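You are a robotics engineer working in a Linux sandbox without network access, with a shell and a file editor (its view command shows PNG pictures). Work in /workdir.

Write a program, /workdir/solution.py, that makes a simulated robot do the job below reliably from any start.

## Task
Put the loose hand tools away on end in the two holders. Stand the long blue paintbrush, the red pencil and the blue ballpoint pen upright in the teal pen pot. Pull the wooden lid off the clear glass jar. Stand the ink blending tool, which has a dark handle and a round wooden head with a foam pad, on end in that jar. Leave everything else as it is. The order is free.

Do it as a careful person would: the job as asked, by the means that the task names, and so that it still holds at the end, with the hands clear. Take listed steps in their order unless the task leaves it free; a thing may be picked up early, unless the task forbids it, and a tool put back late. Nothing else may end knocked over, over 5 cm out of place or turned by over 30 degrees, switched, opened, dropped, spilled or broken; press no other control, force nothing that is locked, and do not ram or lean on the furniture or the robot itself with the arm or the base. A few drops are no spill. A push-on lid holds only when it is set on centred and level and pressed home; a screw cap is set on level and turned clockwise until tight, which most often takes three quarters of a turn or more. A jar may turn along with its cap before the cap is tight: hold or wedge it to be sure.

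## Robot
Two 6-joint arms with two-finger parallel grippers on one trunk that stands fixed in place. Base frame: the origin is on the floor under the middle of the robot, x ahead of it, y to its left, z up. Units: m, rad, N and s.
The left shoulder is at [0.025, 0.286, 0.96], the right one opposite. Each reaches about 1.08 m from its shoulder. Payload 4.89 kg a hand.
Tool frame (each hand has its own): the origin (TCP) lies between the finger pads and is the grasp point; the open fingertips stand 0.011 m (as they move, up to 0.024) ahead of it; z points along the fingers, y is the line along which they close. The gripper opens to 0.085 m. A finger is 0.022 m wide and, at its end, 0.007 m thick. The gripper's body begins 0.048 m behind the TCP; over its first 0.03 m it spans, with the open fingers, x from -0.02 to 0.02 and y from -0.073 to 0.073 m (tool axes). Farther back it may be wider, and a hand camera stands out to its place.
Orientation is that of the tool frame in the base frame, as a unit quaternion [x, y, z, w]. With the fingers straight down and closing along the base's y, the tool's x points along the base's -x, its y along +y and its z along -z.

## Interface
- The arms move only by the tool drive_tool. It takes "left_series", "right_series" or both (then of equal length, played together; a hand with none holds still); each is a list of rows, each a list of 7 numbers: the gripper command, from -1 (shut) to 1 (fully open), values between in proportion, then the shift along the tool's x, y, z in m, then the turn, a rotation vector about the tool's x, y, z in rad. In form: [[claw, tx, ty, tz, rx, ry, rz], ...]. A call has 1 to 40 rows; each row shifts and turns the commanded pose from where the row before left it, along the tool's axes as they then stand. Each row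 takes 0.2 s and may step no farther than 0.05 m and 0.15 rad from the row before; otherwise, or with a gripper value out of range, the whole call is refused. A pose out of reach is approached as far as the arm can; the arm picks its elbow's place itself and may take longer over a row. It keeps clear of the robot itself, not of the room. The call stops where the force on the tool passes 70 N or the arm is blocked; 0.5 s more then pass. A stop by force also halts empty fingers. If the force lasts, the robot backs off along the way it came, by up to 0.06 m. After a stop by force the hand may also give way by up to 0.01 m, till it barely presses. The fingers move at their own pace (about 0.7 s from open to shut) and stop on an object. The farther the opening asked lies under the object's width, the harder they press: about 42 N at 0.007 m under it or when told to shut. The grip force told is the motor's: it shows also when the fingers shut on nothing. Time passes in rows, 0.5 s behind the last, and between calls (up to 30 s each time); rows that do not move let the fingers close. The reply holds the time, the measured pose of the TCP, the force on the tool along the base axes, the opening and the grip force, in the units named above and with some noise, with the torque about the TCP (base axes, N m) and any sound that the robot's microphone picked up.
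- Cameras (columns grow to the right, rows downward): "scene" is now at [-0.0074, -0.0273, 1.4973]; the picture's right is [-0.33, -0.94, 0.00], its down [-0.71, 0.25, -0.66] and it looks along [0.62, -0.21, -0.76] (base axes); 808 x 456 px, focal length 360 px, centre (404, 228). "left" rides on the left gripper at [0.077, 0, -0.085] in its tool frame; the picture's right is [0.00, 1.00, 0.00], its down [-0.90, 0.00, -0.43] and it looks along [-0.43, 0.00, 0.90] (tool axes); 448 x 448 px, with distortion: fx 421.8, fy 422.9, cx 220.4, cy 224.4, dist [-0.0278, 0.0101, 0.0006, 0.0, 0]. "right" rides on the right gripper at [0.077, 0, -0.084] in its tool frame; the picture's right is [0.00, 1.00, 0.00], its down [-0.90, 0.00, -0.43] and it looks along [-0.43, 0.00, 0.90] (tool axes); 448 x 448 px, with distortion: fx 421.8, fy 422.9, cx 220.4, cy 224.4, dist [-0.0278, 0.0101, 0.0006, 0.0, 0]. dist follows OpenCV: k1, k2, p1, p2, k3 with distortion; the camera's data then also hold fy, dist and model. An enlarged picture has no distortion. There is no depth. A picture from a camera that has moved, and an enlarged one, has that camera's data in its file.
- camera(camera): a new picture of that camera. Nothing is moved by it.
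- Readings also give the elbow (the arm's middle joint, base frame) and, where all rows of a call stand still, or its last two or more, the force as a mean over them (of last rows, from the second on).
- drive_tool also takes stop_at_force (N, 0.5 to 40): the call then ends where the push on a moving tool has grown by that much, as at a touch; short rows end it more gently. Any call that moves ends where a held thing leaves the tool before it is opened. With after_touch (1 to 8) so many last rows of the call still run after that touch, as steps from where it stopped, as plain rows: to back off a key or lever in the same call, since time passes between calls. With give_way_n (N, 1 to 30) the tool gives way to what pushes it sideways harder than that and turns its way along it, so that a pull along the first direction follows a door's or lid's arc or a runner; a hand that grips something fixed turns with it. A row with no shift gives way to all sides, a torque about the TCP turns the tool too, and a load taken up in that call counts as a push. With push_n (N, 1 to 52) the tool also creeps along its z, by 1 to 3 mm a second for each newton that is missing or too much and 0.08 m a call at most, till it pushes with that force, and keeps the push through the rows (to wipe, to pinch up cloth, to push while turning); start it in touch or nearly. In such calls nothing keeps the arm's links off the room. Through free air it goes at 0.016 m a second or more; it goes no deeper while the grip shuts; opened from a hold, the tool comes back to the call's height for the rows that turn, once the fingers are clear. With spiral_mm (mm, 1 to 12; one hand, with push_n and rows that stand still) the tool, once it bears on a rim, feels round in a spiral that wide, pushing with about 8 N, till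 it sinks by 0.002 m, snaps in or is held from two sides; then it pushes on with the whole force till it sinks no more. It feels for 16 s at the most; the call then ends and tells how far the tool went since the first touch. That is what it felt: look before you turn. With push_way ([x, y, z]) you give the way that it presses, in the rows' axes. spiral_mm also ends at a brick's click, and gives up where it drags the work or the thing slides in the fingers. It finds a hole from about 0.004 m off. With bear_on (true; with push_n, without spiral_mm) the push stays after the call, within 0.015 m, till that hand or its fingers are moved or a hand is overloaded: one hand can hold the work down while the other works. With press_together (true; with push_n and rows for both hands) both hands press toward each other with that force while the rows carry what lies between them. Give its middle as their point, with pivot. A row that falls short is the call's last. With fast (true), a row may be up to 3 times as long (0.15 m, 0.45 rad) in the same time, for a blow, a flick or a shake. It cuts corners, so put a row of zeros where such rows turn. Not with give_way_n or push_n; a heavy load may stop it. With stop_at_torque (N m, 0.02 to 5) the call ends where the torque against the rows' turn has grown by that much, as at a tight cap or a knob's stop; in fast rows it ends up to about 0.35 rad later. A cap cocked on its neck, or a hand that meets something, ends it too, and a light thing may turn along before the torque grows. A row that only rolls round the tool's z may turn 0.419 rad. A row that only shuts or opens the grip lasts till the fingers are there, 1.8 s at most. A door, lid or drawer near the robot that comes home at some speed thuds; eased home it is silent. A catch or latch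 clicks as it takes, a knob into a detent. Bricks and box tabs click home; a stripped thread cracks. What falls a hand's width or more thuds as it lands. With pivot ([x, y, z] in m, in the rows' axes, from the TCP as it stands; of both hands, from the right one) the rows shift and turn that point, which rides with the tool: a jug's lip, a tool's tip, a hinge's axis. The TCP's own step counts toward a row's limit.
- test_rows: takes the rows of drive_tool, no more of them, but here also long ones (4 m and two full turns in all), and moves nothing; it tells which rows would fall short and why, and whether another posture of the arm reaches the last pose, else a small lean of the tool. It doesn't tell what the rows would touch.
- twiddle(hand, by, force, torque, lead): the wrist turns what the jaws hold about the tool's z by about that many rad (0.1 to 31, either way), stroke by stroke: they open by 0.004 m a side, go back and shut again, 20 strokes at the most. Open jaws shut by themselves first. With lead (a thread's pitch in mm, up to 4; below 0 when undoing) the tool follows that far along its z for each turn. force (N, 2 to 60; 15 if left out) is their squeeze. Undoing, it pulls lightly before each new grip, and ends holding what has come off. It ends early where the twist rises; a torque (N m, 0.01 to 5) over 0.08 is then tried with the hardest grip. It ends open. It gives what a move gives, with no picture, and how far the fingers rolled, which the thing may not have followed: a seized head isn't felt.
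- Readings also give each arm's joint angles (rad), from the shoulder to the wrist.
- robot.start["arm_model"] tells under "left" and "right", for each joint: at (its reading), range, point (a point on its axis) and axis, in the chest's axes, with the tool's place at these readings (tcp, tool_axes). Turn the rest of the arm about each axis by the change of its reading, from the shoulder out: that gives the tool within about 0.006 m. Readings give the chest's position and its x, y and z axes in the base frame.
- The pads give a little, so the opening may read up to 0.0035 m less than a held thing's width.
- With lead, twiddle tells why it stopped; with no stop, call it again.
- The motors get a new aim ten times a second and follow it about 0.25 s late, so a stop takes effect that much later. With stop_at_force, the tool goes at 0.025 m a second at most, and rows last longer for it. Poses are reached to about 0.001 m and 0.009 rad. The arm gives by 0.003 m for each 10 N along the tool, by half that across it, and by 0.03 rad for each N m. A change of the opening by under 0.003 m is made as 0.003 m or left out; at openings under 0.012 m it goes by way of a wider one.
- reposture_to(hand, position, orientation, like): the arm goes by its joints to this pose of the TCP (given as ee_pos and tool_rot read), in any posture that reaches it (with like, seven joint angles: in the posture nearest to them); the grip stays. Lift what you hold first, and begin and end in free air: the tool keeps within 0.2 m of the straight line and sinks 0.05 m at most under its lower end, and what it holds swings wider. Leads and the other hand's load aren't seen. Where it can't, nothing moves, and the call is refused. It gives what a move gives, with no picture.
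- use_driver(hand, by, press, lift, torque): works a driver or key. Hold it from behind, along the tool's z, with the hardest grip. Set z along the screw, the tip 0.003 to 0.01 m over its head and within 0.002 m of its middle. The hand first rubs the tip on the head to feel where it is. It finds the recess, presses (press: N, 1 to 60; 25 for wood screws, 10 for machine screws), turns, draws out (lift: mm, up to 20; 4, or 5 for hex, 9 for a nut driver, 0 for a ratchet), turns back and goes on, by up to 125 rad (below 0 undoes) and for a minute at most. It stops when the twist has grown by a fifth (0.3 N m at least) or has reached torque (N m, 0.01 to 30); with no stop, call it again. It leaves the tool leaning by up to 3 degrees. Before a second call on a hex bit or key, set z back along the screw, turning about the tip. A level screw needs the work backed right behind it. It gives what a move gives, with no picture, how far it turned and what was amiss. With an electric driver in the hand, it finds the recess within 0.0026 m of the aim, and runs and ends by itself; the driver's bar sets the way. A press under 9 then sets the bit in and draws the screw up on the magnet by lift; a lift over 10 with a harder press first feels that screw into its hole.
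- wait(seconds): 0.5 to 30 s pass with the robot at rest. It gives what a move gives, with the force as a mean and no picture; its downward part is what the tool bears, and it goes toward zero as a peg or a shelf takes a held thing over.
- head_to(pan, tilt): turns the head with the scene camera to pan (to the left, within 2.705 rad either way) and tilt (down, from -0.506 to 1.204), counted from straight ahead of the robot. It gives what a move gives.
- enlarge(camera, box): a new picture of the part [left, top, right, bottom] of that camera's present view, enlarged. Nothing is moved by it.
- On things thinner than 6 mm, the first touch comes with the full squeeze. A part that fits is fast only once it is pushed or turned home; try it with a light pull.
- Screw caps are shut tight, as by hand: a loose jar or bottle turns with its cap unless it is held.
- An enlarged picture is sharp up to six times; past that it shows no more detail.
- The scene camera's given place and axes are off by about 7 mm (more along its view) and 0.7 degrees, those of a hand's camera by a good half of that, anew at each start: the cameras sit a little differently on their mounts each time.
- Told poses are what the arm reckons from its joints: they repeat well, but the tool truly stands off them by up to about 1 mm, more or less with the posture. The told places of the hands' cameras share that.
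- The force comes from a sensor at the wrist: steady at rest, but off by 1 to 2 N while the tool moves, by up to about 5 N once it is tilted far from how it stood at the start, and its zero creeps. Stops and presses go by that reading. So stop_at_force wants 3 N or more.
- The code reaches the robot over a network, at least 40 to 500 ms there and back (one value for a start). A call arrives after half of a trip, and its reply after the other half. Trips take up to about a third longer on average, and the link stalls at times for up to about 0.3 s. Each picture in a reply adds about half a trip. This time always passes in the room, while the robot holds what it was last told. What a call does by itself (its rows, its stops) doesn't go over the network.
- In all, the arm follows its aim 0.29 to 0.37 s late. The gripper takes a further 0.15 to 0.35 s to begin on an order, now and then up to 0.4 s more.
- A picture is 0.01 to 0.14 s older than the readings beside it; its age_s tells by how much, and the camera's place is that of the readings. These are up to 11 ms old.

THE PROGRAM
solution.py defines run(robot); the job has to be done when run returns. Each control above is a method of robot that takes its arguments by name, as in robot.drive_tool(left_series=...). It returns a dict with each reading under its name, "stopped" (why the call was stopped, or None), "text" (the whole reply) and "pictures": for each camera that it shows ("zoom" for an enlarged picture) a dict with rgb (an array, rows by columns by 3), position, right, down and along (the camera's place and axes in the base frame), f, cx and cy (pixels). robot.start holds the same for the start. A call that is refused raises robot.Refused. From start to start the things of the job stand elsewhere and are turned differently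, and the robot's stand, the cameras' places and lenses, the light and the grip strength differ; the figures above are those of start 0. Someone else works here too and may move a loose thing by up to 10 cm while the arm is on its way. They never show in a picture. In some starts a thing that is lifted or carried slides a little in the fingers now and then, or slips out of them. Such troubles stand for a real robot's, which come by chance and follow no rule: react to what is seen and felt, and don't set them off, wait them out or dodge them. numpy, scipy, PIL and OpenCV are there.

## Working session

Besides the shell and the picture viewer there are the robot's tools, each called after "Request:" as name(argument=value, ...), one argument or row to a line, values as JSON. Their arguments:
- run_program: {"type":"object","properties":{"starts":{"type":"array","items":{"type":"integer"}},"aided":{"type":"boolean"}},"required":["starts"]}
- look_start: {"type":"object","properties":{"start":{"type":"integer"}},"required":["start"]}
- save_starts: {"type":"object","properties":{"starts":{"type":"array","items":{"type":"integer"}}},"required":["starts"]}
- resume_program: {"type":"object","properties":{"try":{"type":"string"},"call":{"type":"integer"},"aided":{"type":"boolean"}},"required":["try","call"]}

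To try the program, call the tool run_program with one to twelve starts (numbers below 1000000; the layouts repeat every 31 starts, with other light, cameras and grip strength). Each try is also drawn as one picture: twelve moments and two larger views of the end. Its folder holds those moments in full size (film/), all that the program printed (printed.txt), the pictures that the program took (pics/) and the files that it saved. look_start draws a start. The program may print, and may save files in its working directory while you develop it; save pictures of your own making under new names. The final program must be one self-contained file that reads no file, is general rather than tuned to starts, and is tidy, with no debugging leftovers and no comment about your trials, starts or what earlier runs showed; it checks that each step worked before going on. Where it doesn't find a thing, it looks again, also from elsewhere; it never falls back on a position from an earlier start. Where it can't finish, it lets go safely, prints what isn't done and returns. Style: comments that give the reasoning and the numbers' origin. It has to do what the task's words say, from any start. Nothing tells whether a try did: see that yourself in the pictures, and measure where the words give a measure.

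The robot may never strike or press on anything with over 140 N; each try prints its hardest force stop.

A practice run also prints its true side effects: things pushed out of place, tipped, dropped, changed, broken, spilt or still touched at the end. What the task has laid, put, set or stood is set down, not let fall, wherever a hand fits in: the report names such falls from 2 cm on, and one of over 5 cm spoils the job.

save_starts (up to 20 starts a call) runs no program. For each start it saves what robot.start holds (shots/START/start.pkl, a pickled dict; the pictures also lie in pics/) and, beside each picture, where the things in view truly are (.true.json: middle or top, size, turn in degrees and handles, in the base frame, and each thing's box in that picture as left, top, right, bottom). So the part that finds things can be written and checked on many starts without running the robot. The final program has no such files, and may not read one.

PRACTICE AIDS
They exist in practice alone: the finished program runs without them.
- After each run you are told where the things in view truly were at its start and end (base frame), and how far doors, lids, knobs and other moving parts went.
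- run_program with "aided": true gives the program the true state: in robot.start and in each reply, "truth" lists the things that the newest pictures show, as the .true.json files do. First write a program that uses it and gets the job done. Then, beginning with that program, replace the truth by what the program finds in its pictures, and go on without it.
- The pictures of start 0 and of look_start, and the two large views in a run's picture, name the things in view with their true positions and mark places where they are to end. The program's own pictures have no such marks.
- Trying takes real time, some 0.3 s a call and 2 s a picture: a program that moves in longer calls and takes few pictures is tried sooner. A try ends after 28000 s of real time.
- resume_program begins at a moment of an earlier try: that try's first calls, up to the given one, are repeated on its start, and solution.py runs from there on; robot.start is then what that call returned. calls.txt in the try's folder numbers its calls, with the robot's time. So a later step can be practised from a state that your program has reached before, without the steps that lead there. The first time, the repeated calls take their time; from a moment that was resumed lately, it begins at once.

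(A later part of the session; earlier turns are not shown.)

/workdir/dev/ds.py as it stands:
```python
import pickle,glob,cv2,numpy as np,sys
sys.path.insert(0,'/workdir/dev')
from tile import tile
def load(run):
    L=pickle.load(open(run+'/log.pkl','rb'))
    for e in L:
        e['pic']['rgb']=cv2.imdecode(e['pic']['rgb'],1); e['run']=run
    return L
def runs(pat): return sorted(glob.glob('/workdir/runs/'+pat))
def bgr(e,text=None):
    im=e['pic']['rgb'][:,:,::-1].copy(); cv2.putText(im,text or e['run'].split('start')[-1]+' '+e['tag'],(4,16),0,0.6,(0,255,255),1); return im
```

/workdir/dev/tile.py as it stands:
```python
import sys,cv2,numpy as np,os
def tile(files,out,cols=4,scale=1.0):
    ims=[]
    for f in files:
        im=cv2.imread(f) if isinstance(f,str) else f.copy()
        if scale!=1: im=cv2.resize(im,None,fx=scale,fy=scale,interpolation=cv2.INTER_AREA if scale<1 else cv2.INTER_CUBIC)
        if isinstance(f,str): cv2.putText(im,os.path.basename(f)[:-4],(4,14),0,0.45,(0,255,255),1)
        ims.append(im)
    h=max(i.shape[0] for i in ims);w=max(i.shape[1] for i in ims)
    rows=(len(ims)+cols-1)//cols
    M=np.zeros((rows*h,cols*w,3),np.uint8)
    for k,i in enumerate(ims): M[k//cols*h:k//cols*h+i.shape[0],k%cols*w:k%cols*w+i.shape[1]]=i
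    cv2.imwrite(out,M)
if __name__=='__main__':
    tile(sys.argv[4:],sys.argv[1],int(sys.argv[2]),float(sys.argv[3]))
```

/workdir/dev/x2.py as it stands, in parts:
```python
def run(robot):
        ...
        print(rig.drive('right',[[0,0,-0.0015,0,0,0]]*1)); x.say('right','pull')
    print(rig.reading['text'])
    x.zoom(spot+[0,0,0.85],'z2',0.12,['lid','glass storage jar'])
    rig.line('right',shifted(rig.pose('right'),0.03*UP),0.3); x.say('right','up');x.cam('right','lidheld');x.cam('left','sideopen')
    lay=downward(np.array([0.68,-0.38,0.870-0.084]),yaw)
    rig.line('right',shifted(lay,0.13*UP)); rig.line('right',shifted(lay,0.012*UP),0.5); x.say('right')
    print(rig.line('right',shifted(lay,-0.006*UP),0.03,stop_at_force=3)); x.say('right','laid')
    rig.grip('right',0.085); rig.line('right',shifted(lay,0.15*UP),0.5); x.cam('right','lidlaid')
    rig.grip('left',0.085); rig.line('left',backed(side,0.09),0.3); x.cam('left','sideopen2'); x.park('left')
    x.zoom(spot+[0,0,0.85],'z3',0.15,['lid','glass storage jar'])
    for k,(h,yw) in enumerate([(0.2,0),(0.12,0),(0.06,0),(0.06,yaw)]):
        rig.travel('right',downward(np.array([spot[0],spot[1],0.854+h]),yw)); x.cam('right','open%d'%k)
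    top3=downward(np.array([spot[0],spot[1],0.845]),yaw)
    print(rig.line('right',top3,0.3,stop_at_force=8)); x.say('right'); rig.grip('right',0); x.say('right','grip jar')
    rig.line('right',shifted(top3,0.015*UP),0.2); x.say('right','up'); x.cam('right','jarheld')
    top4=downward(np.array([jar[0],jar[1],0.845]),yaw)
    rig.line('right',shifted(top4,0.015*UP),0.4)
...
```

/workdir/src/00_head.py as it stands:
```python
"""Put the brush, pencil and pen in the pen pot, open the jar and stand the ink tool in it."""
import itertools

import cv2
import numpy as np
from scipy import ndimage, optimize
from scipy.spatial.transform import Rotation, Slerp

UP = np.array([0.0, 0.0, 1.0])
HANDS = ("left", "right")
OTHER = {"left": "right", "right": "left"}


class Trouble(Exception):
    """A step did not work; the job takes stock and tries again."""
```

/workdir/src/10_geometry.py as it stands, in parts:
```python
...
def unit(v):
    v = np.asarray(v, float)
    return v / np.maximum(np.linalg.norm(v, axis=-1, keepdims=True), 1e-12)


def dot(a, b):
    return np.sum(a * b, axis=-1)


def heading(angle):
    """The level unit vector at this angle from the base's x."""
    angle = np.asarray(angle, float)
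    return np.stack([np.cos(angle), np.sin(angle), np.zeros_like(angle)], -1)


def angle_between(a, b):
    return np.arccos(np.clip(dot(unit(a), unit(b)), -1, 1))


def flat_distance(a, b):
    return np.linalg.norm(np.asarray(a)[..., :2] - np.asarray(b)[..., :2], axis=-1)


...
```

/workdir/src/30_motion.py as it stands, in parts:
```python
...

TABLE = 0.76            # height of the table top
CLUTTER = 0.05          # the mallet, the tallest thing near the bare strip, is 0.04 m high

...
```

View /workdir/view/a.png

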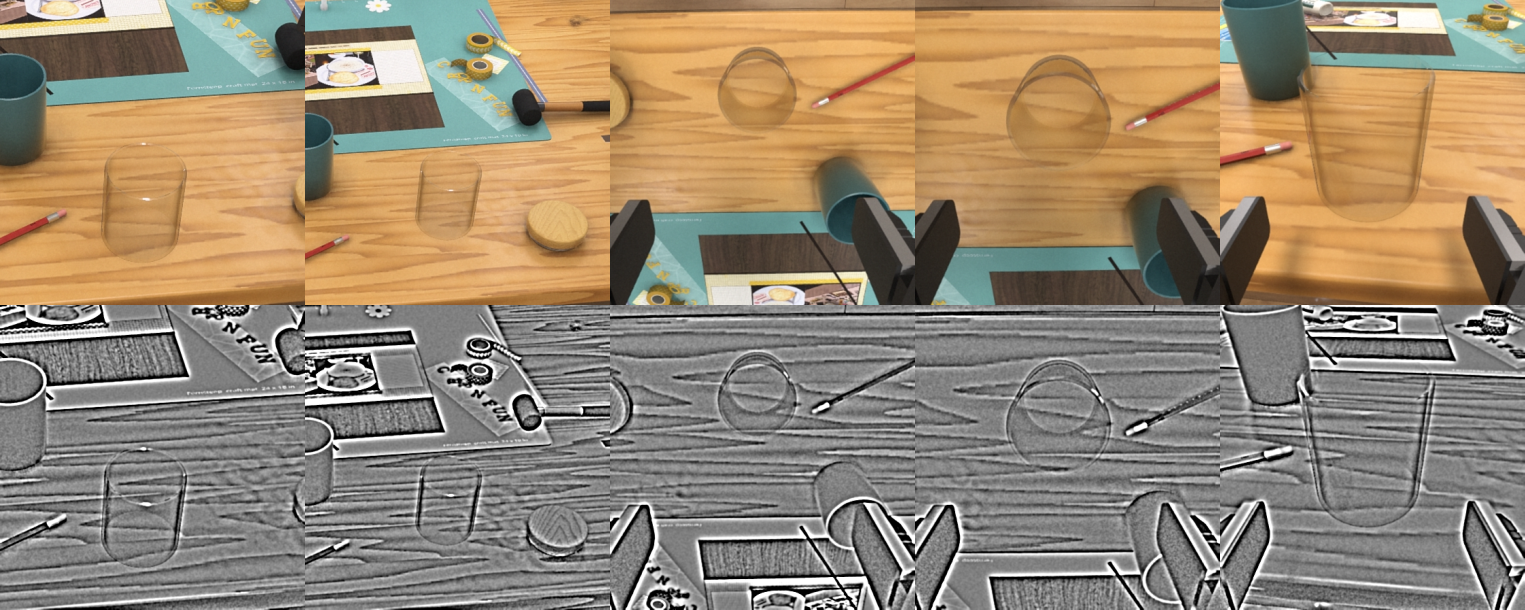

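```bash
cd /workdir
cat > src/25_things.py <<'E'
# ---------------------------------------------------------------------------------------------
# The things of the job. Their sizes were measured in close pictures; no place is assumed.
# ---------------------------------------------------------------------------------------------

TABLE = 0.76            # height of the table top
CAN_RADIUS = 0.04       # of pot, jar and lid alike
BORE = 0.0365           # inner radius of pot and jar
FLOOR = 0.004           # height of their floors
HEIGHT = {"pot": 0.098, "jar": 0.094, "closed jar": 0.11, "lid": 0.026}
LID_RIM = 0.016         # the part of the lid that stands out of the jar; the rest is its plug

BLUE, RED, DARK, GREY, TEAL, LID_WOOD = range(6)        # the colour layers of a picture

# Where a tool is: the end that goes down in the holder, and the way from there to its top.
Line = namedtuple("Line", "foot axis")


class Tool:
    """A hand tool as a round body with bands of colour. The outline is given in mm."""

    def __init__(self, name, holder, outline, bands, colour):
        self.name, self.holder, self.colour = name, holder, colour
        self.outline = np.array(outline) / 1000         # rows of distance from the foot and radius
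        self.bands = [(start / 1000, end / 1000, layer) for start, end, layer in bands]
        self.length, self.girth = self.outline.max(0)
        self.body = next(band[:2] for band in self.bands if band[2] == colour)

    def radius(self, along):
        return np.interp(along, *self.outline.T)

    def point(self, line, along):
        return line.foot + np.asarray(along)[..., None] * line.axis

    def middle(self, line):
        return self.point(line, self.length / 2)

    def spheres(self, line):
        along = np.linspace(self.outline[0, 1], self.length - self.outline[-1, 1], 12)
        return np.column_stack([self.point(line, along), self.radius(along)])

    def lying(self, middle, yaw):
        """The line of the tool at rest on the table. Only a thick head makes it slope."""
        slope = INK_SLOPE if self.holder == "jar" else 0.0
        axis = np.cos(slope) * heading(yaw) - np.sin(slope) * UP
        foot = np.asarray(middle)[..., :3] - self.length / 2 * axis
        foot[..., 2] = TABLE + self.girth
        return Line(foot, axis)


INK_SLOPE = 0.07        # it rests on its head (radius 16 mm) and on the bulb of its handle (12 mm)
INK = Tool("ink blending tool", "jar", [(0, 16), (27, 16), (29, 8), (38, 5.5), (68, 11.7), (76, 8), (79, 4)],
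           [(0, 8, DARK), (30, 78, BLUE)], BLUE)
PEN = Tool("pen", "pot", [(0, 1), (18, 4.7), (134, 4.8), (142, 3)],
           [(5, 18, GREY), (18, 53, DARK), (53, 134, BLUE)], BLUE)
PENCIL = Tool("pencil", "pot", [(0, 3.5), (157, 3.8), (172, 0.5)],
              [(9, 23, GREY), (23, 157, RED)], RED)
BRUSH = Tool("paintbrush", "pot", [(0, 1.6), (140, 4.5), (165, 4), (170, 3), (210, 3), (225, 1)],
             [(0, 165, BLUE), (165, 196, GREY)], BLUE)

# From short to long, so that the hand is always above what stands in the pot already.
TOOLS = (INK, PEN, PENCIL, BRUSH)


E
python3 - <<'E'
import re
p='/workdir/src/00_head.py'; s=open(p).read()
s=s.replace("import itertools\n","import itertools\nfrom collections import namedtuple\n")
open(p,'w').write(s)
p='/workdir/src/30_motion.py'; s=open(p).read()
s=s.replace("TABLE = 0.76            # height of the table top\n","")
open(p,'w').write(s)
E
cat > src/40_vision.py <<'E'
# ---------------------------------------------------------------------------------------------
# Vision. Things are found by laying their known shapes into a picture and scoring the fit.
# ---------------------------------------------------------------------------------------------

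def ramp(value, low, high):
    return np.clip((value - low) / (high - low), 0, 1)


def climb(score, start, steps, rounds=14):
    """The peak of a score near a start, by ever finer grids. Returns the place and its score."""
    place, steps = np.array(start, float), np.array(steps, float)
    grid = np.array(list(itertools.product((0, -1, 1, -2, 2), repeat=len(place))))
    for _ in range(rounds):
        scores = score(place + grid * steps)
        best = np.argmax(scores)
        place += grid[best] * steps
        if np.abs(grid[best]).max() < 2:
            steps *= 0.7
    return place, float(scores[best])


def table_grid(low, high, step):
    """Points of the table between two corners, as rows by columns."""
    x, y = np.meshgrid(np.arange(low[0], high[0], step), np.arange(low[1], high[1], step), indexing="ij")
    return np.stack([x, y, np.full(x.shape, TABLE)], -1)


def on_table(xy):
    xy = np.asarray(xy, float)[..., :2]
    return np.concatenate([xy, np.full(xy.shape[:-1] + (1,), TABLE)], -1)


class Camera:
    """The geometry of a picture without distortion."""

    def __init__(self, data, offset=0.0):
        self.position = np.array(data["position"]) + offset
        self.axes = unit([data["right"], data["down"], data["along"]])
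        self.f, self.centre = data["f"], np.array([data["cx"], data["cy"]])
        self.size = np.array(data["rgb"].shape[1::-1])

    def project(self, points):
        local = (points - self.position) @ self.axes.T
        return self.f * local[..., :2] / np.maximum(local[..., 2:], 1e-3) + self.centre

    def shows(self, points):
        pixels = self.project(points)
        return np.all((pixels >= 1) & (pixels < self.size - 1), -1)


class Picture(Camera):
    """A picture, split into layers that tell from 0 to 1 how well each pixel has a colour."""

    def __init__(self, data, offset=0.0):
        super().__init__(data, offset)
        rgb = np.ascontiguousarray(data["rgb"])
        if data.get("dist") is not None:
            ideal = np.array([[self.f, 0, self.centre[0]], [0, self.f, self.centre[1]], [0, 0, 1]])
            lens = ideal.copy()
            lens[1, 1] = data.get("fy", self.f)
            rgb = cv2.undistort(rgb, lens, np.array(data["dist"], float), None, ideal)
        self.rgb = cv2.GaussianBlur(rgb.astype(np.float32), (0, 0), 0.7)
        r, g, b = np.moveaxis(self.rgb, -1, 0)

        def over(first, second):
            return (first - second) / (first + second + 20)     # 20 calms the grain in the dark

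        # The table's wood is about (190, 145, 86). It sets the scale of brightness, and its hue
        # is the mark for the lid's. Glare adds white, which leaves this hue as it is.
        hue = cv2.GaussianBlur(g - b, (0, 0), 1) / np.maximum(cv2.GaussianBlur(r - b, (0, 0), 1), 10)
        wood = (over(r, b) > 0.2) & (hue > 0.4) & (hue < 0.8) & (r > 110)
        wood_hue, wood_red = (np.median(hue[wood]), np.median(r[wood])) if wood.sum() > 500 else (0.58, 190)
        self.light = self.rgb.max(-1) / wood_red
        saturation = np.ptp(self.rgb, axis=-1) / (self.rgb.max(-1) + 10)
        self.layers = np.stack([
            ramp(over(b, r), -0.02, 0.12) * ramp(over(b, g), 0.0, 0.08),
            ramp(over(r, g), 0.2, 0.3) * ramp(hue, 0.42, 0.3),
            ramp(self.light, 0.55, 0.35),
            ramp(saturation, 0.42, 0.25),
            ramp(over(g, r), 0.02, 0.1) * ramp(over(b, g), 0.1, 0.05) * ramp(g / wood_red, 0.68, 0.55),
            ramp(hue - wood_hue, 0.015, 0.05) * ramp(hue - wood_hue, 0.2, 0.15) * ramp(over(r, b), 0.15, 0.22)])
        self.wood = wood

    def sample(self, stack, layer, points):
        """The values at these points in space, each from its layer of a stack; 0 out of view."""
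        pixels = np.rint(self.project(points)).astype(int)
        inside = np.clip(pixels, 0, self.size - 1)
        return stack[layer, inside[..., 1], inside[..., 0]] * np.all(inside == pixels, -1)

    @functools.cached_property
    def ridges(self):
        """For 12 directions of the normal, how much a thin line there stands out, from 0 to 1.

        Each direction is scaled by its own surroundings, so the wood's grain counts for little.
        """
        image = np.log(self.rgb[..., 1] + self.rgb[..., 2] + 20)
        xx, xy, yy = (ndimage.gaussian_filter(image, 1.1, order=order) for order in ((0, 2), (1, 1), (2, 0)))
        stack = []
        for angle in np.arange(12) * np.pi / 12:
            c, s = np.cos(angle), np.sin(angle)
            bend = np.abs(c * c * xx + 2 * c * s * xy + s * s * yy)
            cross = np.abs(s * s * xx - 2 * c * s * xy + c * c * yy)
            usual = np.exp(cv2.GaussianBlur(np.log(bend + 3e-4), (0, 0), 14))
            stack.append(cv2.GaussianBlur(ramp((bend - cross) / usual, 0.5, 4).astype(np.float32), (0, 0), 1))
        return np.stack(stack)


@functools.cache
def stencil(tool, spacing):
    """Test points round a tool: their distance from its foot, toward the camera and sideways,
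    with the layer that each is read from and its weight."""
    rows = []
    for along in np.arange(spacing / 2 - 0.012, tool.length + 0.012, spacing):
        radius = tool.radius(along)
        layer = next((band[2] for band in tool.bands if band[0] <= along < band[1]), None)
        if layer != tool.colour:
            rows.append((along, radius, 0, tool.colour, -1))
        if layer is not None:
            for side in (-1, 1):
                rows.append((along, 0.87 * radius, 0.5 * side * radius, layer, 0.5))
                rows.append((along, 0, side * (radius + 0.0025), layer, -0.5))
    along, toward, aside, layer, weight = np.array(rows).T
    return along, toward, aside, layer.astype(int), weight


def tool_fit(picture, tool, lines, spacing=0.002, above=0.0):
    """How well the tool is seen on each of these lines: 1 is a perfect match of what is in view.

    Only its part beyond `above` counts. A third of that part at least is expected in view.
    """
    along, toward, aside, layer, weight = stencil(tool, spacing)
    weight = weight * (along >= above - 0.012)
    foot, axis = np.broadcast_arrays(lines.foot, lines.axis)
    side = unit(np.cross(axis, picture.position - tool.middle(lines)))
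    frame = np.stack([axis, np.cross(side, axis), side], -2)
    points = foot[..., None, :] + np.column_stack([along, toward, aside]) @ frame
    wanted = np.maximum(weight, 0)
    in_view = np.maximum(picture.shows(points) @ wanted, wanted.sum() / 3)
    return picture.sample(picture.layers, layer, points) @ weight / (0.7 * in_view + 0.3 * wanted.sum())


def find_lying(picture, tool, low, high):
    """The best line for a tool that lies between two corners of the table, and its score."""
    points = table_grid(low, high, 0.003).reshape(-1, 3) + tool.girth * UP
    seeds = points[picture.sample(picture.layers, tool.colour, points) > 0.5]
    if not len(seeds):
        return None, 0.0
    seeds = seeds[::len(seeds) // 600 + 1]

    # First the direction in which the colour runs on from each seed, as a narrow streak.
    yaws = np.arange(60) * np.pi / 60
    streak = np.linspace(-0.024, 0.024, 9)[:, None, None] * heading(yaws)
    beside = (tool.girth + 0.003) * heading(yaws + np.pi / 2)
    strength = sum(weight * picture.sample(picture.layers, tool.colour,
                                           seeds[:, None, None] + streak + side * beside).mean(1)
                   for side, weight in ((0, 1), (-1, -0.5), (1, -0.5)))
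    picked = []
    for index in np.argsort(-strength.max(1)):
        if len(picked) < 20 and all(flat_distance(seeds[index], seeds[other]) > 0.015 for other in picked):
            picked.append(index)

    # Then the whole tool along each such streak, either way round.
    def score(places, spacing=0.002):
        return tool_fit(picture, tool, tool.lying(on_table(places), places[..., 2]), spacing)

    tries = []
    for index in picked:
        yaw = yaws[np.argmax(strength[index])] + np.add.outer([0, np.pi], [-0.04, 0, 0.04]).reshape(-1, 1)
        middles = seeds[index] + (tool.length / 2 - np.arange(*tool.body, 0.005))[:, None] * heading(yaw)
        middles[..., 2] = yaw
        for places in middles.reshape(2, -1, 3):
            scores = score(places, 0.006)
            tries.append((scores.max(), places[np.argmax(scores)]))
    tries.sort(key=lambda entry: -entry[0])
    place, best = max((climb(score, place, (0.0015, 0.0015, 0.015)) for _, place in tries[:4]),
                      key=lambda entry: entry[1])
    return tool.lying(on_table(place), place[2]), best


def silhouette(picture, centres, bottom, top, count=40, radius=CAN_RADIUS):
    """Points on the outline of upright cans as the camera sees it, and the outward direction of each.

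    `bottom` and `top` are heights over the table.
    """
    sight = picture.position - centres
    reach = np.linalg.norm(sight[..., :2], axis=-1, keepdims=True)
    facing, half = np.arctan2(sight[..., 1:2], sight[..., :1]), np.arccos(np.minimum(radius / reach, 1))
    share = np.linspace(-1, 1, count // 2)
    near, far, ends = facing + half * share, facing + np.pi + (np.pi - half) * share, np.ones(count // 5)
    angles = np.concatenate([near, far, facing + half * ends, facing - half * ends], -1)
    upward = np.linspace(bottom, top, len(ends))
    heights = np.concatenate([np.full(len(share), bottom), np.full(len(share), top), upward, upward])
    outward = heading(angles)
    return centres[..., None, :] + radius * outward + heights[:, None] * UP, outward


def can_fit(picture, centres, layer, bottom, top, blur=0.002):
    """How well a colour fills the outline of an upright can and ends there."""
    points, outward = silhouette(picture, centres, bottom, top)
    core = centres[..., None, :] + (bottom + top) / 2 * UP
    weighted = ((points - blur * outward, 0.3), (points - blur / 2 * outward, 0.3), ((points + core) / 2, 0.4),
                (points + blur / 2 * outward, -0.5), (points + blur * outward, -0.5))
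    return sum(weight * picture.sample(picture.layers, layer, where).mean(-1) for where, weight in weighted)


def glass_fit(picture, centres):
    """How well thin lines follow the outline and the rim of the clear jar."""
    radius, height = (CAN_RADIUS + BORE) / 2, HEIGHT["jar"]
    points, outward = silhouette(picture, centres, 0.002, height, 60, radius)
    ring = heading(np.arange(24) * np.pi / 12)
    points = np.concatenate([points, centres[..., None, :] + radius * ring + height * UP], -2)
    way = np.concatenate([np.cross(UP, outward), np.broadcast_to(np.cross(UP, ring), centres.shape[:-1] + ring.shape)], -2)
    way[..., 60:-len(ring), :] = UP
    step = picture.project(points + 0.001 * way) - picture.project(points)
    direction = np.rint(np.arctan2(step[..., 0], -step[..., 1]) * 12 / np.pi).astype(int) % 12
    weight = np.where(way[..., 2] > 0.5, 2.0, 1.0)
    return dot(picture.sample(picture.ridges, direction, points), weight) / weight.sum(-1)


def find_can(score, low, high, step=0.004):
    """The best centre between two corners of the table for a score of centres, and that score."""
    grid = table_grid(low, high, step)
    scores = np.stack([score(row) for row in grid])
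    peaks = np.flatnonzero(scores == ndimage.maximum_filter(scores, 7))
    peaks = peaks[np.argsort(-scores.ravel()[peaks])[:3]]
    place, best = max((climb(lambda places: score(on_table(places)), start[:2], (step / 3, step / 3), 10)
                       for start in grid.reshape(-1, 3)[peaks]), key=lambda entry: entry[1])
    return on_table(place), best


E
sed -i 's/^import itertools/import functools\nimport itertools/' src/00_head.py
cat > dev/lib.py <<'E'
import glob,sys,time
sys.path.insert(0,'/workdir/dev')
exec(''.join(open(f).read() for f in sorted(glob.glob('/workdir/src/*.py'))))
from ds import *
np.set_printoptions(precision=3,suppress=True,linewidth=170)
TN={'art brush':BRUSH,'pencil':PENCIL,'pen':PEN,'ink blending tool':INK}
def true_line(t):
    tool=TN[t['name']]; yaw=np.radians(t['yaw'])+{'pen':np.pi,'ink blending tool':np.pi/2}.get(t['name'],0)
    return tool.lying(np.array(t['centre']),yaw)
E
cat > dev/v1.py <<'E'
exec(open('/workdir/dev/lib.py').read())
for r in runs('009*'):
    L=load(r); out=r[-3:]
    tiles=[Picture(e['pic']) for e in L if e['tag'].startswith('tile')]
    T=L[-1]['truth']; edge=T['ink blending tool']['centre'][0]-0.185
    t0=time.time()
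    for n,tool in TN.items():
        tl=true_line(T[n])
        res=[find_lying(p,tool,(edge,-0.78),(edge+0.45,0.55)) for p in tiles]
        res.sort(key=lambda e:-e[1]); line,s=res[0]
        d=(tool.middle(line)-tool.middle(tl))*1000
        out+=' |%s %.2f(%.2f) %3.0f %3.0f %3.0f'%(tool.name[:6],s,res[1][1],d[0],d[1],np.degrees(angle_between(line.axis,tl.axis)))
        p=Picture([e for e in L if e['tag']==n][0]['pic']); c=tool.middle(tl)
        line,s=find_lying(p,tool,c-0.15,c+0.15)
        d=(tool.middle(line)-tool.middle(tl))*1000
        out+=' /%.2f %4.1f %4.1f %3.0f'%(s,d[0],d[1],np.degrees(angle_between(line.axis,tl.axis)))
    print(out,'%.1f'%(time.time()-t0))
E
python3 dev/v1.py
```

```text
101 |paintb 0.88(0.54) -10  -0   0 /0.97 -1.3 -3.0   0 |pencil 0.94(0.00) -10   3   1 /1.00 -2.0 -0.7   0 |pen 0.92(0.48) -11   8   1 /0.93  2.2  2.9   0 |ink bl 0.74(0.58)  -8   0   2 /0.95  0.6 -2.6   0 6.4
102 |paintb 0.79(0.47)  19  17   2 /0.97  5.7 -2.9   0 |pencil 0.97(0.00)  16  17   0 /0.99  5.8 -4.9   0 |pen 0.73(0.47)  17   9   1 /0.94 -5.4  1.0   1 |ink bl 0.69(0.56)  21  22   1 /0.94  6.8 -2.4   1 5.8
103 |paintb 0.90(0.57)   4  11   1 /0.94 -2.7  3.0   0 |pencil 0.96(0.00)   2  11   1 /0.97 -4.7  3.5   0 |pen 0.87(0.49)  -1  17   1 /0.95  0.0 -2.8   1 |ink bl 0.70(0.57)   6  10   1 /0.98 -2.1 -0.9   0 6.4
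104 |paintb 0.92(0.58)  10  11   3 /0.92 -6.7 -5.0   1 |pencil 0.98(0.72)   6   9   0 /1.00 -8.1 -0.1   1 |pen 0.97(0.52)  -0   6   0 /0.96 -7.1  0.4   0 |ink bl 0.72(0.57)  18  16   0 /0.95 -4.8 -4.1   1 7.1
105 |paintb 0.75(0.53)   4   1   1 /0.98 -3.6  1.0   0 |pencil 0.99(0.00)   1   8   1 /0.96 -5.2  1.8   1 |pen 0.87(0.45)  -3  -3   0 /0.98  0.8  4.7   0 |ink bl 0.59(0.56) -72 -694 170 /0.90 -3.8  1.1   1 6.5
106 |paintb 0.96(0.71)  19  25   1 /0.97 -2.5  4.2   0 |pencil 0.96(0.00)  22  22   0 /0.99  1.5  4.6   0 |pen 0.83(0.49)  20  13   1 /0.98  1.0  2.2   0 |ink bl 0.69(0.60)  25  29   1 /0.96 -0.3  4.6   0 6.6
107 |paintb 0.86(0.48) -12  -1   2 /0.94 -6.9 -0.2   1 |pencil 0.99(0.00) -11  -0   1 /0.97 -6.0  0.9   0 |pen 0.76(0.47)  -9   2   2 /0.87  4.1 -0.2   1 |ink bl 0.72(0.53)  -9  -2   2 /0.98 -4.6 -3.0   2 6.6
108 |paintb 0.80(0.53)  -6  -5   2 /0.97 -1.2 -2.0   0 |pencil 0.97(0.90)  -3  -1   0 /1.00 -2.5 -1.4   0 |pen 0.75(0.47)  -3   2   2 /0.95 -2.7 -0.4   1 |ink bl 0.71(0.53)  -6  -5   1 /0.95  0.3 -1.9   0 6.9
109 |paintb 0.99(0.72)   7  -1   2 /0.98  3.6 -1.0   1 |pencil 0.94(0.89)   7  -6   0 /1.00  4.5 -3.2   1 |pen 0.91(0.52)  10  -3   0 /0.95  5.7 -1.5   0 |ink bl 0.75(0.50)  11   3   1 /0.97  3.5 -0.5   2 6.0
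110 |paintb 0.94(0.58)   6   1   0 /0.98  5.6  1.0   0 |pencil 0.98(0.27)   3  -1   0 /0.98  5.2 -1.5   0 |pen 0.95(0.48)   2  -1   1 /0.99 -0.4 -0.2   0 |ink bl 0.71(0.55)  12   4   0 /0.91  5.5  2.2   1 6.8
111 |paintb 0.85(0.52)  -2  -0   1 /1.00 -0.5  1.5   0 |pencil 0.98(0.00)  -2  -2   0 /0.97 -1.3  1.0   1 |pen 0.80(0.49)   3  -6   1 /0.94  0.3 -5.1   0 |ink bl 0.78(0.55)   0   1   0 /0.90 -0.5  1.1   2 6.3
112 |paintb 0.63(0.52)  -2  -2   1 /0.95  2.4 -2.3   0 |pencil 0.99(0.00)  -5   6   0 /1.00 -0.2 -0.5   0 |pen 0.87(0.42) -10  13   0 /0.95 -1.2  3.7   1 |ink bl 0.69(0.51)  -4  -2   2 /0.95  2.4 -1.9   1 4.8
```

```bash
cd /workdir && cat > dev/v2.py <<'E'
exec(open('/workdir/dev/lib.py').read())
ims=[]
for r in runs('009*'):
    L=load(r); out=r[-3:]
    tiles=[Picture(e['pic']) for e in L if e['tag'].startswith('tile')]
    T=L[-1]['truth']; edge=T['ink blending tool']['centre'][0]-0.185
    lo,hi=(edge,-0.7),(edge+0.4,0.4)
    t0=time.time()
    fits={'teal pen pot':lambda p,c,b:can_fit(p,c,TEAL,0,0.098,b),'lid':lambda p,c,b:can_fit(p,c,LID_WOOD,0.094,0.11,b),'glass storage jar':lambda p,c,b:glass_fit(p,c)}
    for n,f in fits.items():
        c=np.array(T[n]['centre'])
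        res=[find_can(lambda cs:f(p,cs,0.004),lo,hi,0.005) for p in tiles]; res.sort(key=lambda e:-e[1])
        d=(res[0][0]-c)*1000
        out+=' |%s %.2f(%.2f) %3.0f %3.0f'%(n[:5],res[0][1],res[1][1],d[0],d[1])
        for e in L:
            if e['tag']==n:
                p=Picture(e['pic']); q,s=find_can(lambda cs:f(p,cs,0.002),c-0.06,c+0.06); d=(q-c)*1000
                out+=' /%.2f %4.1f %4.1f'%(s,d[0],d[1])
    print(out,'%.1f'%(time.time()-t0))
    if r[-3:] in ('105','112','104'):
        p=tiles[0]; u,v=p.project(np.array(T['ink blending tool']['centre'])).astype(int)
        crop=lambda a:cv2.resize(a[v-45:v+45,u-45:u+45],None,fx=2.5,fy=2.5)
        ims+=[crop(p.rgb[...,::-1]).astype('uint8'),crop((255*np.moveaxis(p.layers[[BLUE,GREY,DARK]],0,-1)).astype('uint8'))]
tile(ims,'/workdir/view/a.png',6,1)
E
python3 dev/v2.py
```

```text
101 |teal  0.61(0.18) -12   1 /0.60 -1.6 -2.2 |lid 0.64(0.21)  -7   3 /0.85  2.8  2.9 /0.80 -1.7  4.3 /0.82  1.0 -1.6 |glass 0.73(0.44)  39 188 5.7
102 |teal  0.64(0.31)  16  13 /0.56 -7.0 -1.8 |lid 0.90(0.20)  18  14 /0.87 -6.2 -0.1 /0.83 -1.2 -6.2 /0.83  0.4  4.0 |glass 0.74(0.53) -133 143 5.3
103 |teal  0.60(0.32)  -3  10 |lid 0.91(0.20)  -1  12 /0.87  1.2 -3.5 /0.74  1.8  1.0 /0.82 -1.2 -2.7 |glass 0.74(0.40) 154 160 4.2
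104 |teal  0.65(0.04)   7   5 /0.58 -2.7 -0.1 |lid 0.86(0.14)   3   2 /0.86 -4.7  0.6 /0.81 -0.9 -2.2 /0.83 -1.1  3.3 |glass 0.71(0.36)  19 233 4.6
105 |teal  0.64(0.17)   1   0 /0.63 -3.2  2.2 |lid 0.72(0.38)   1  -2 /0.96 -1.2  2.5 /0.70 -2.1 -2.8 /0.85  4.2  1.7 |glass 0.71(0.42) -56 144 4.9
106 |teal  0.65(0.18)  24  17 /0.53 -0.6  7.0 |lid 0.97(0.20)  14  10 /0.87 -1.6  1.3 /0.84 -1.0 -1.4 /0.93  2.1  1.1 |glass 0.60(0.42) 196 356 5.6
107 |teal  0.58(0.17) -14  -1 |lid 0.92(0.25)  -9   0 /0.71  4.9  2.1 /0.76  0.0  8.4 /0.80 -1.3 -4.1 |glass 0.72(0.38) 174  16 5.3
108 |teal  0.55(0.51) -11  -1 /0.58 -1.3 -2.3 |lid 0.83(0.16) -11   3 /0.88 -2.9 -1.5 /0.81  1.4 -4.6 /0.82 -0.8  1.5 |glass 0.76(0.51)  13 229 4.2
109 |teal  0.63(0.05)   8  -3 /0.55  2.7 -2.8 |lid 0.85(0.15)   8  -7 /0.86  4.6 -3.6 /0.78  2.9  5.0 /0.78 -3.6 -5.8 |glass 0.67(0.35)  95 195 4.8
110 |teal  0.60(0.20)   4  -3 /0.66  1.0 -1.0 |lid 0.81(0.21)   2  -5 /0.95 -0.8 -1.6 /0.84  2.5  1.0 /0.86 -2.4  1.4 |glass 0.74(0.37) -13 315 4.9
111 |teal  0.62(0.16)  -2  -0 /0.59  0.9 -4.5 |lid 0.79(0.19)   2  -2 /0.87  1.1 -3.7 /0.76  4.0  0.7 /0.84 -2.6 -2.0 |glass 0.73(0.37) -26 291 6.4
112 |teal  0.60(0.16) -12  -1 /0.55  0.3 -1.2 |lid 0.82(0.21)  -7   8 /0.87 -0.7  2.6 /0.78 -2.1 -0.2 /0.84  4.1 -0.2 |glass 0.81(0.41) 139 344 7.0
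```

View /workdir/view/a.png

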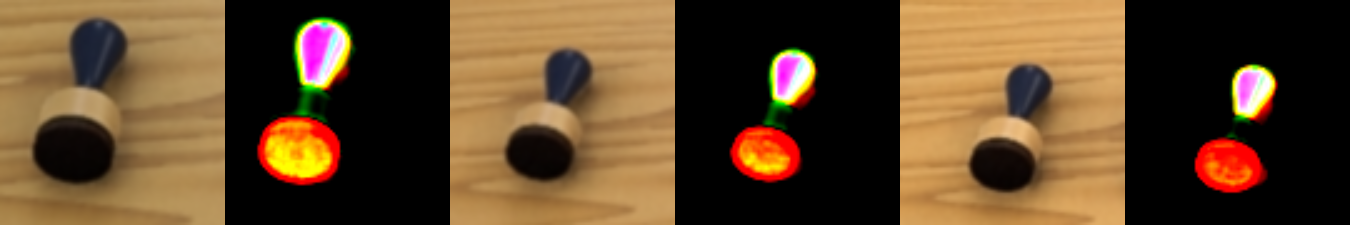

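```bash
cd /workdir && cat > dev/v3.py <<'E'
exec(open('/workdir/dev/lib.py').read())
def report(p,c,pot,lo,hi):
    def sc(cs): return glass_fit(p,cs)*(flat_distance(cs,pot)>0.075)
    q,s=find_can(sc,lo,hi,0.004)
    q2,s2=find_can(lambda cs:sc(cs)*(flat_distance(cs,q)>0.03),lo,hi,0.004)
    return '%.2f %s second %.2f %s'%(s,((q-c)*1000)[:2].round(1),s2,((q2-c)*1000)[:2].round(0))
for n in ('z3','z4','open0','open1','open2','sideopen2'):
    r=pickle.load(open(f'runs/005_start0/{n}.pkl','rb'))[0]; p=Picture(list(r['pictures'].values())[0])
    c=np.array([0.718,-0.233,0.76]) if n=='z4' else np.array([0.66,-0.17,0.76]); t0=time.time()
    print(n,report(p,c,np.array([0.813,-0.047]),c-0.15,c+0.15),time.time()-t0)
ims=[]
for r in runs('009*'):
    L=load(r); T=L[-1]['truth']; c=np.array(T['lid']['centre']); edge=T['ink blending tool']['centre'][0]-0.185
    p=Picture(L[2]['pic'])
    g=table_grid((0.45,-0.5),(1.1,-0.15),0.002)
    lum=np.median(p.sample(p.light[None],0,g),1); wood=np.mean(p.sample(p.wood[None],0,g),1)
    i=int((edge-0.45)/0.002)
    print(r[-3:],report(p,c,np.array(T['teal pen pot']['centre']),c-0.15,c+0.15),(lum[i-20:i+10:2]*100).astype(int),'back',(0.45+0.002*(i+20+np.argmax(wood[i+20:]<0.5))-edge).round(3))
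E
python3 dev/v3.py
```

```text
z3 0.53 [-25.5  11.4] second 0.28 [-47. -63.] 1.1344830989837646
z4 0.40 [-17.8  14.2] second 0.34 [-48.  20.] 1.3155577182769775
open0 0.57 [ 1.2 -4.8] second 0.42 [-43. -71.] 0.9756224155426025
open1 0.61 [-3.3 -3.5] second 0.41 [-42. -70.] 0.9550728797912598
open2 0.64 [-3.1 -2.7] second 0.39 [-42. -69.] 0.9404735565185547
sideopen2 0.48 [2.3 1.7] second 0.31 [51. -1.] 0.9502179622650146
101 0.45 [13.9  0.2] second 0.38 [ 86. -17.] [ 42  41  40  40  40  40  39  38  52  77  79  79  81  88 100] back 0.301
102 0.53 [40.   8.3] second 0.36 [70.  4.] [47 46 46 46 46 44 50 52 52 51 52 52 51 68 90] back 0.337
103 0.42 [13.8  6.1] second 0.33 [109.  86.] [48 48 48 48 47 47 48 48 56 66 83 85 82 83 85] back 0.313
104 0.46 [21.7 -7. ] second 0.37 [-7. 11.] [41 41 41 41 40 40 40 40 40 39 49 81 79 76 76] back 0.321
105 0.41 [39.5 -7.3] second 0.40 [-5. -3.] [42 41 43 47 48 47 47 47 48 77 85 86 87 88 95] back 0.315
106 0.42 [ 7.7 10.5] second 0.38 [37.  0.] [42 42 42 42 41 40 47 47 47 47 48 47 53 84 86] back 0.337
107 0.54 [ 8.  -3.9] second 0.34 [-26.   1.] [ 53  52  52  51  51  52  55  66  86  87  87  88  90 102 109] back 0.303
108 0.50 [12.8 -4. ] second 0.38 [ 44. -18.] [43 44 44 42 42 42 42 42 40 53 83 80 80 81 89] back 0.307
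109 0.40 [ 6.4 -1.9] second 0.34 [ 47. -31.] [40 41 41 41 41 39 40 40 40 39 35 44 80 76 74] back 0.323
110 0.45 [ 22.3 -16.2] second 0.41 [-3. -0.] [44 43 42 48 49 48 48 49 48 50 81 85 81 81 84] back 0.317
111 0.51 [ 24.5 -13.9] second 0.37 [-1.  2.] [41 41 42 42 42 40 40 41 41 40 60 80 77 76 81] back 0.317
112 0.44 [9.4 5.6] second 0.34 [38. -4.] [ 45  45  44  49  51  51  51  51  55  85  88  88  90  92 109] back 0.307
```

```bash
cd /workdir && cat > dev/v4.py <<'E'
exec(open('/workdir/dev/lib.py').read())
ims=[];ims2=[]
for n in ('z3','open1','open2'):
    r=pickle.load(open(f'runs/005_start0/{n}.pkl','rb'))[0]; p=Picture(list(r['pictures'].values())[0])
    c=np.array([0.66,-0.17,0.76])
    q,s=find_can(lambda cs:glass_fit(p,cs),c-0.04,c+0.04)
    u,v=p.project(q+0.05*UP).astype(int); k=int(p.f*0.075/np.linalg.norm(q+0.05*UP-p.position)); K=440/(2*k)
    crop=lambda a:cv2.warpAffine(a,np.array([[K,0,-K*(u-k)],[0,K,-K*(v-k)]]),(440,440),flags=cv2.INTER_CUBIC)
    g=np.log(p.rgb[...,1]+p.rgb[...,2]+20); g=g-cv2.GaussianBlur(g,(0,0),8)
    im=cv2.cvtColor(np.clip(128+600*crop(g),0,255).astype('uint8'),8)
    pts=np.vstack([silhouette(p,q,0.0,0.094,30)[0],q+0.04*heading(np.arange(16)*np.pi/8)+0.094*UP])
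    for a in (p.project(pts)-[u-k,v-k])*K: cv2.circle(im,tuple(a.astype(int)),1,(0,0,255),-1)
    ims.append(im)
tile(ims,'/workdir/view/a.png',3,1)
E
python3 dev/v4.py
```

```text
(no output)
```

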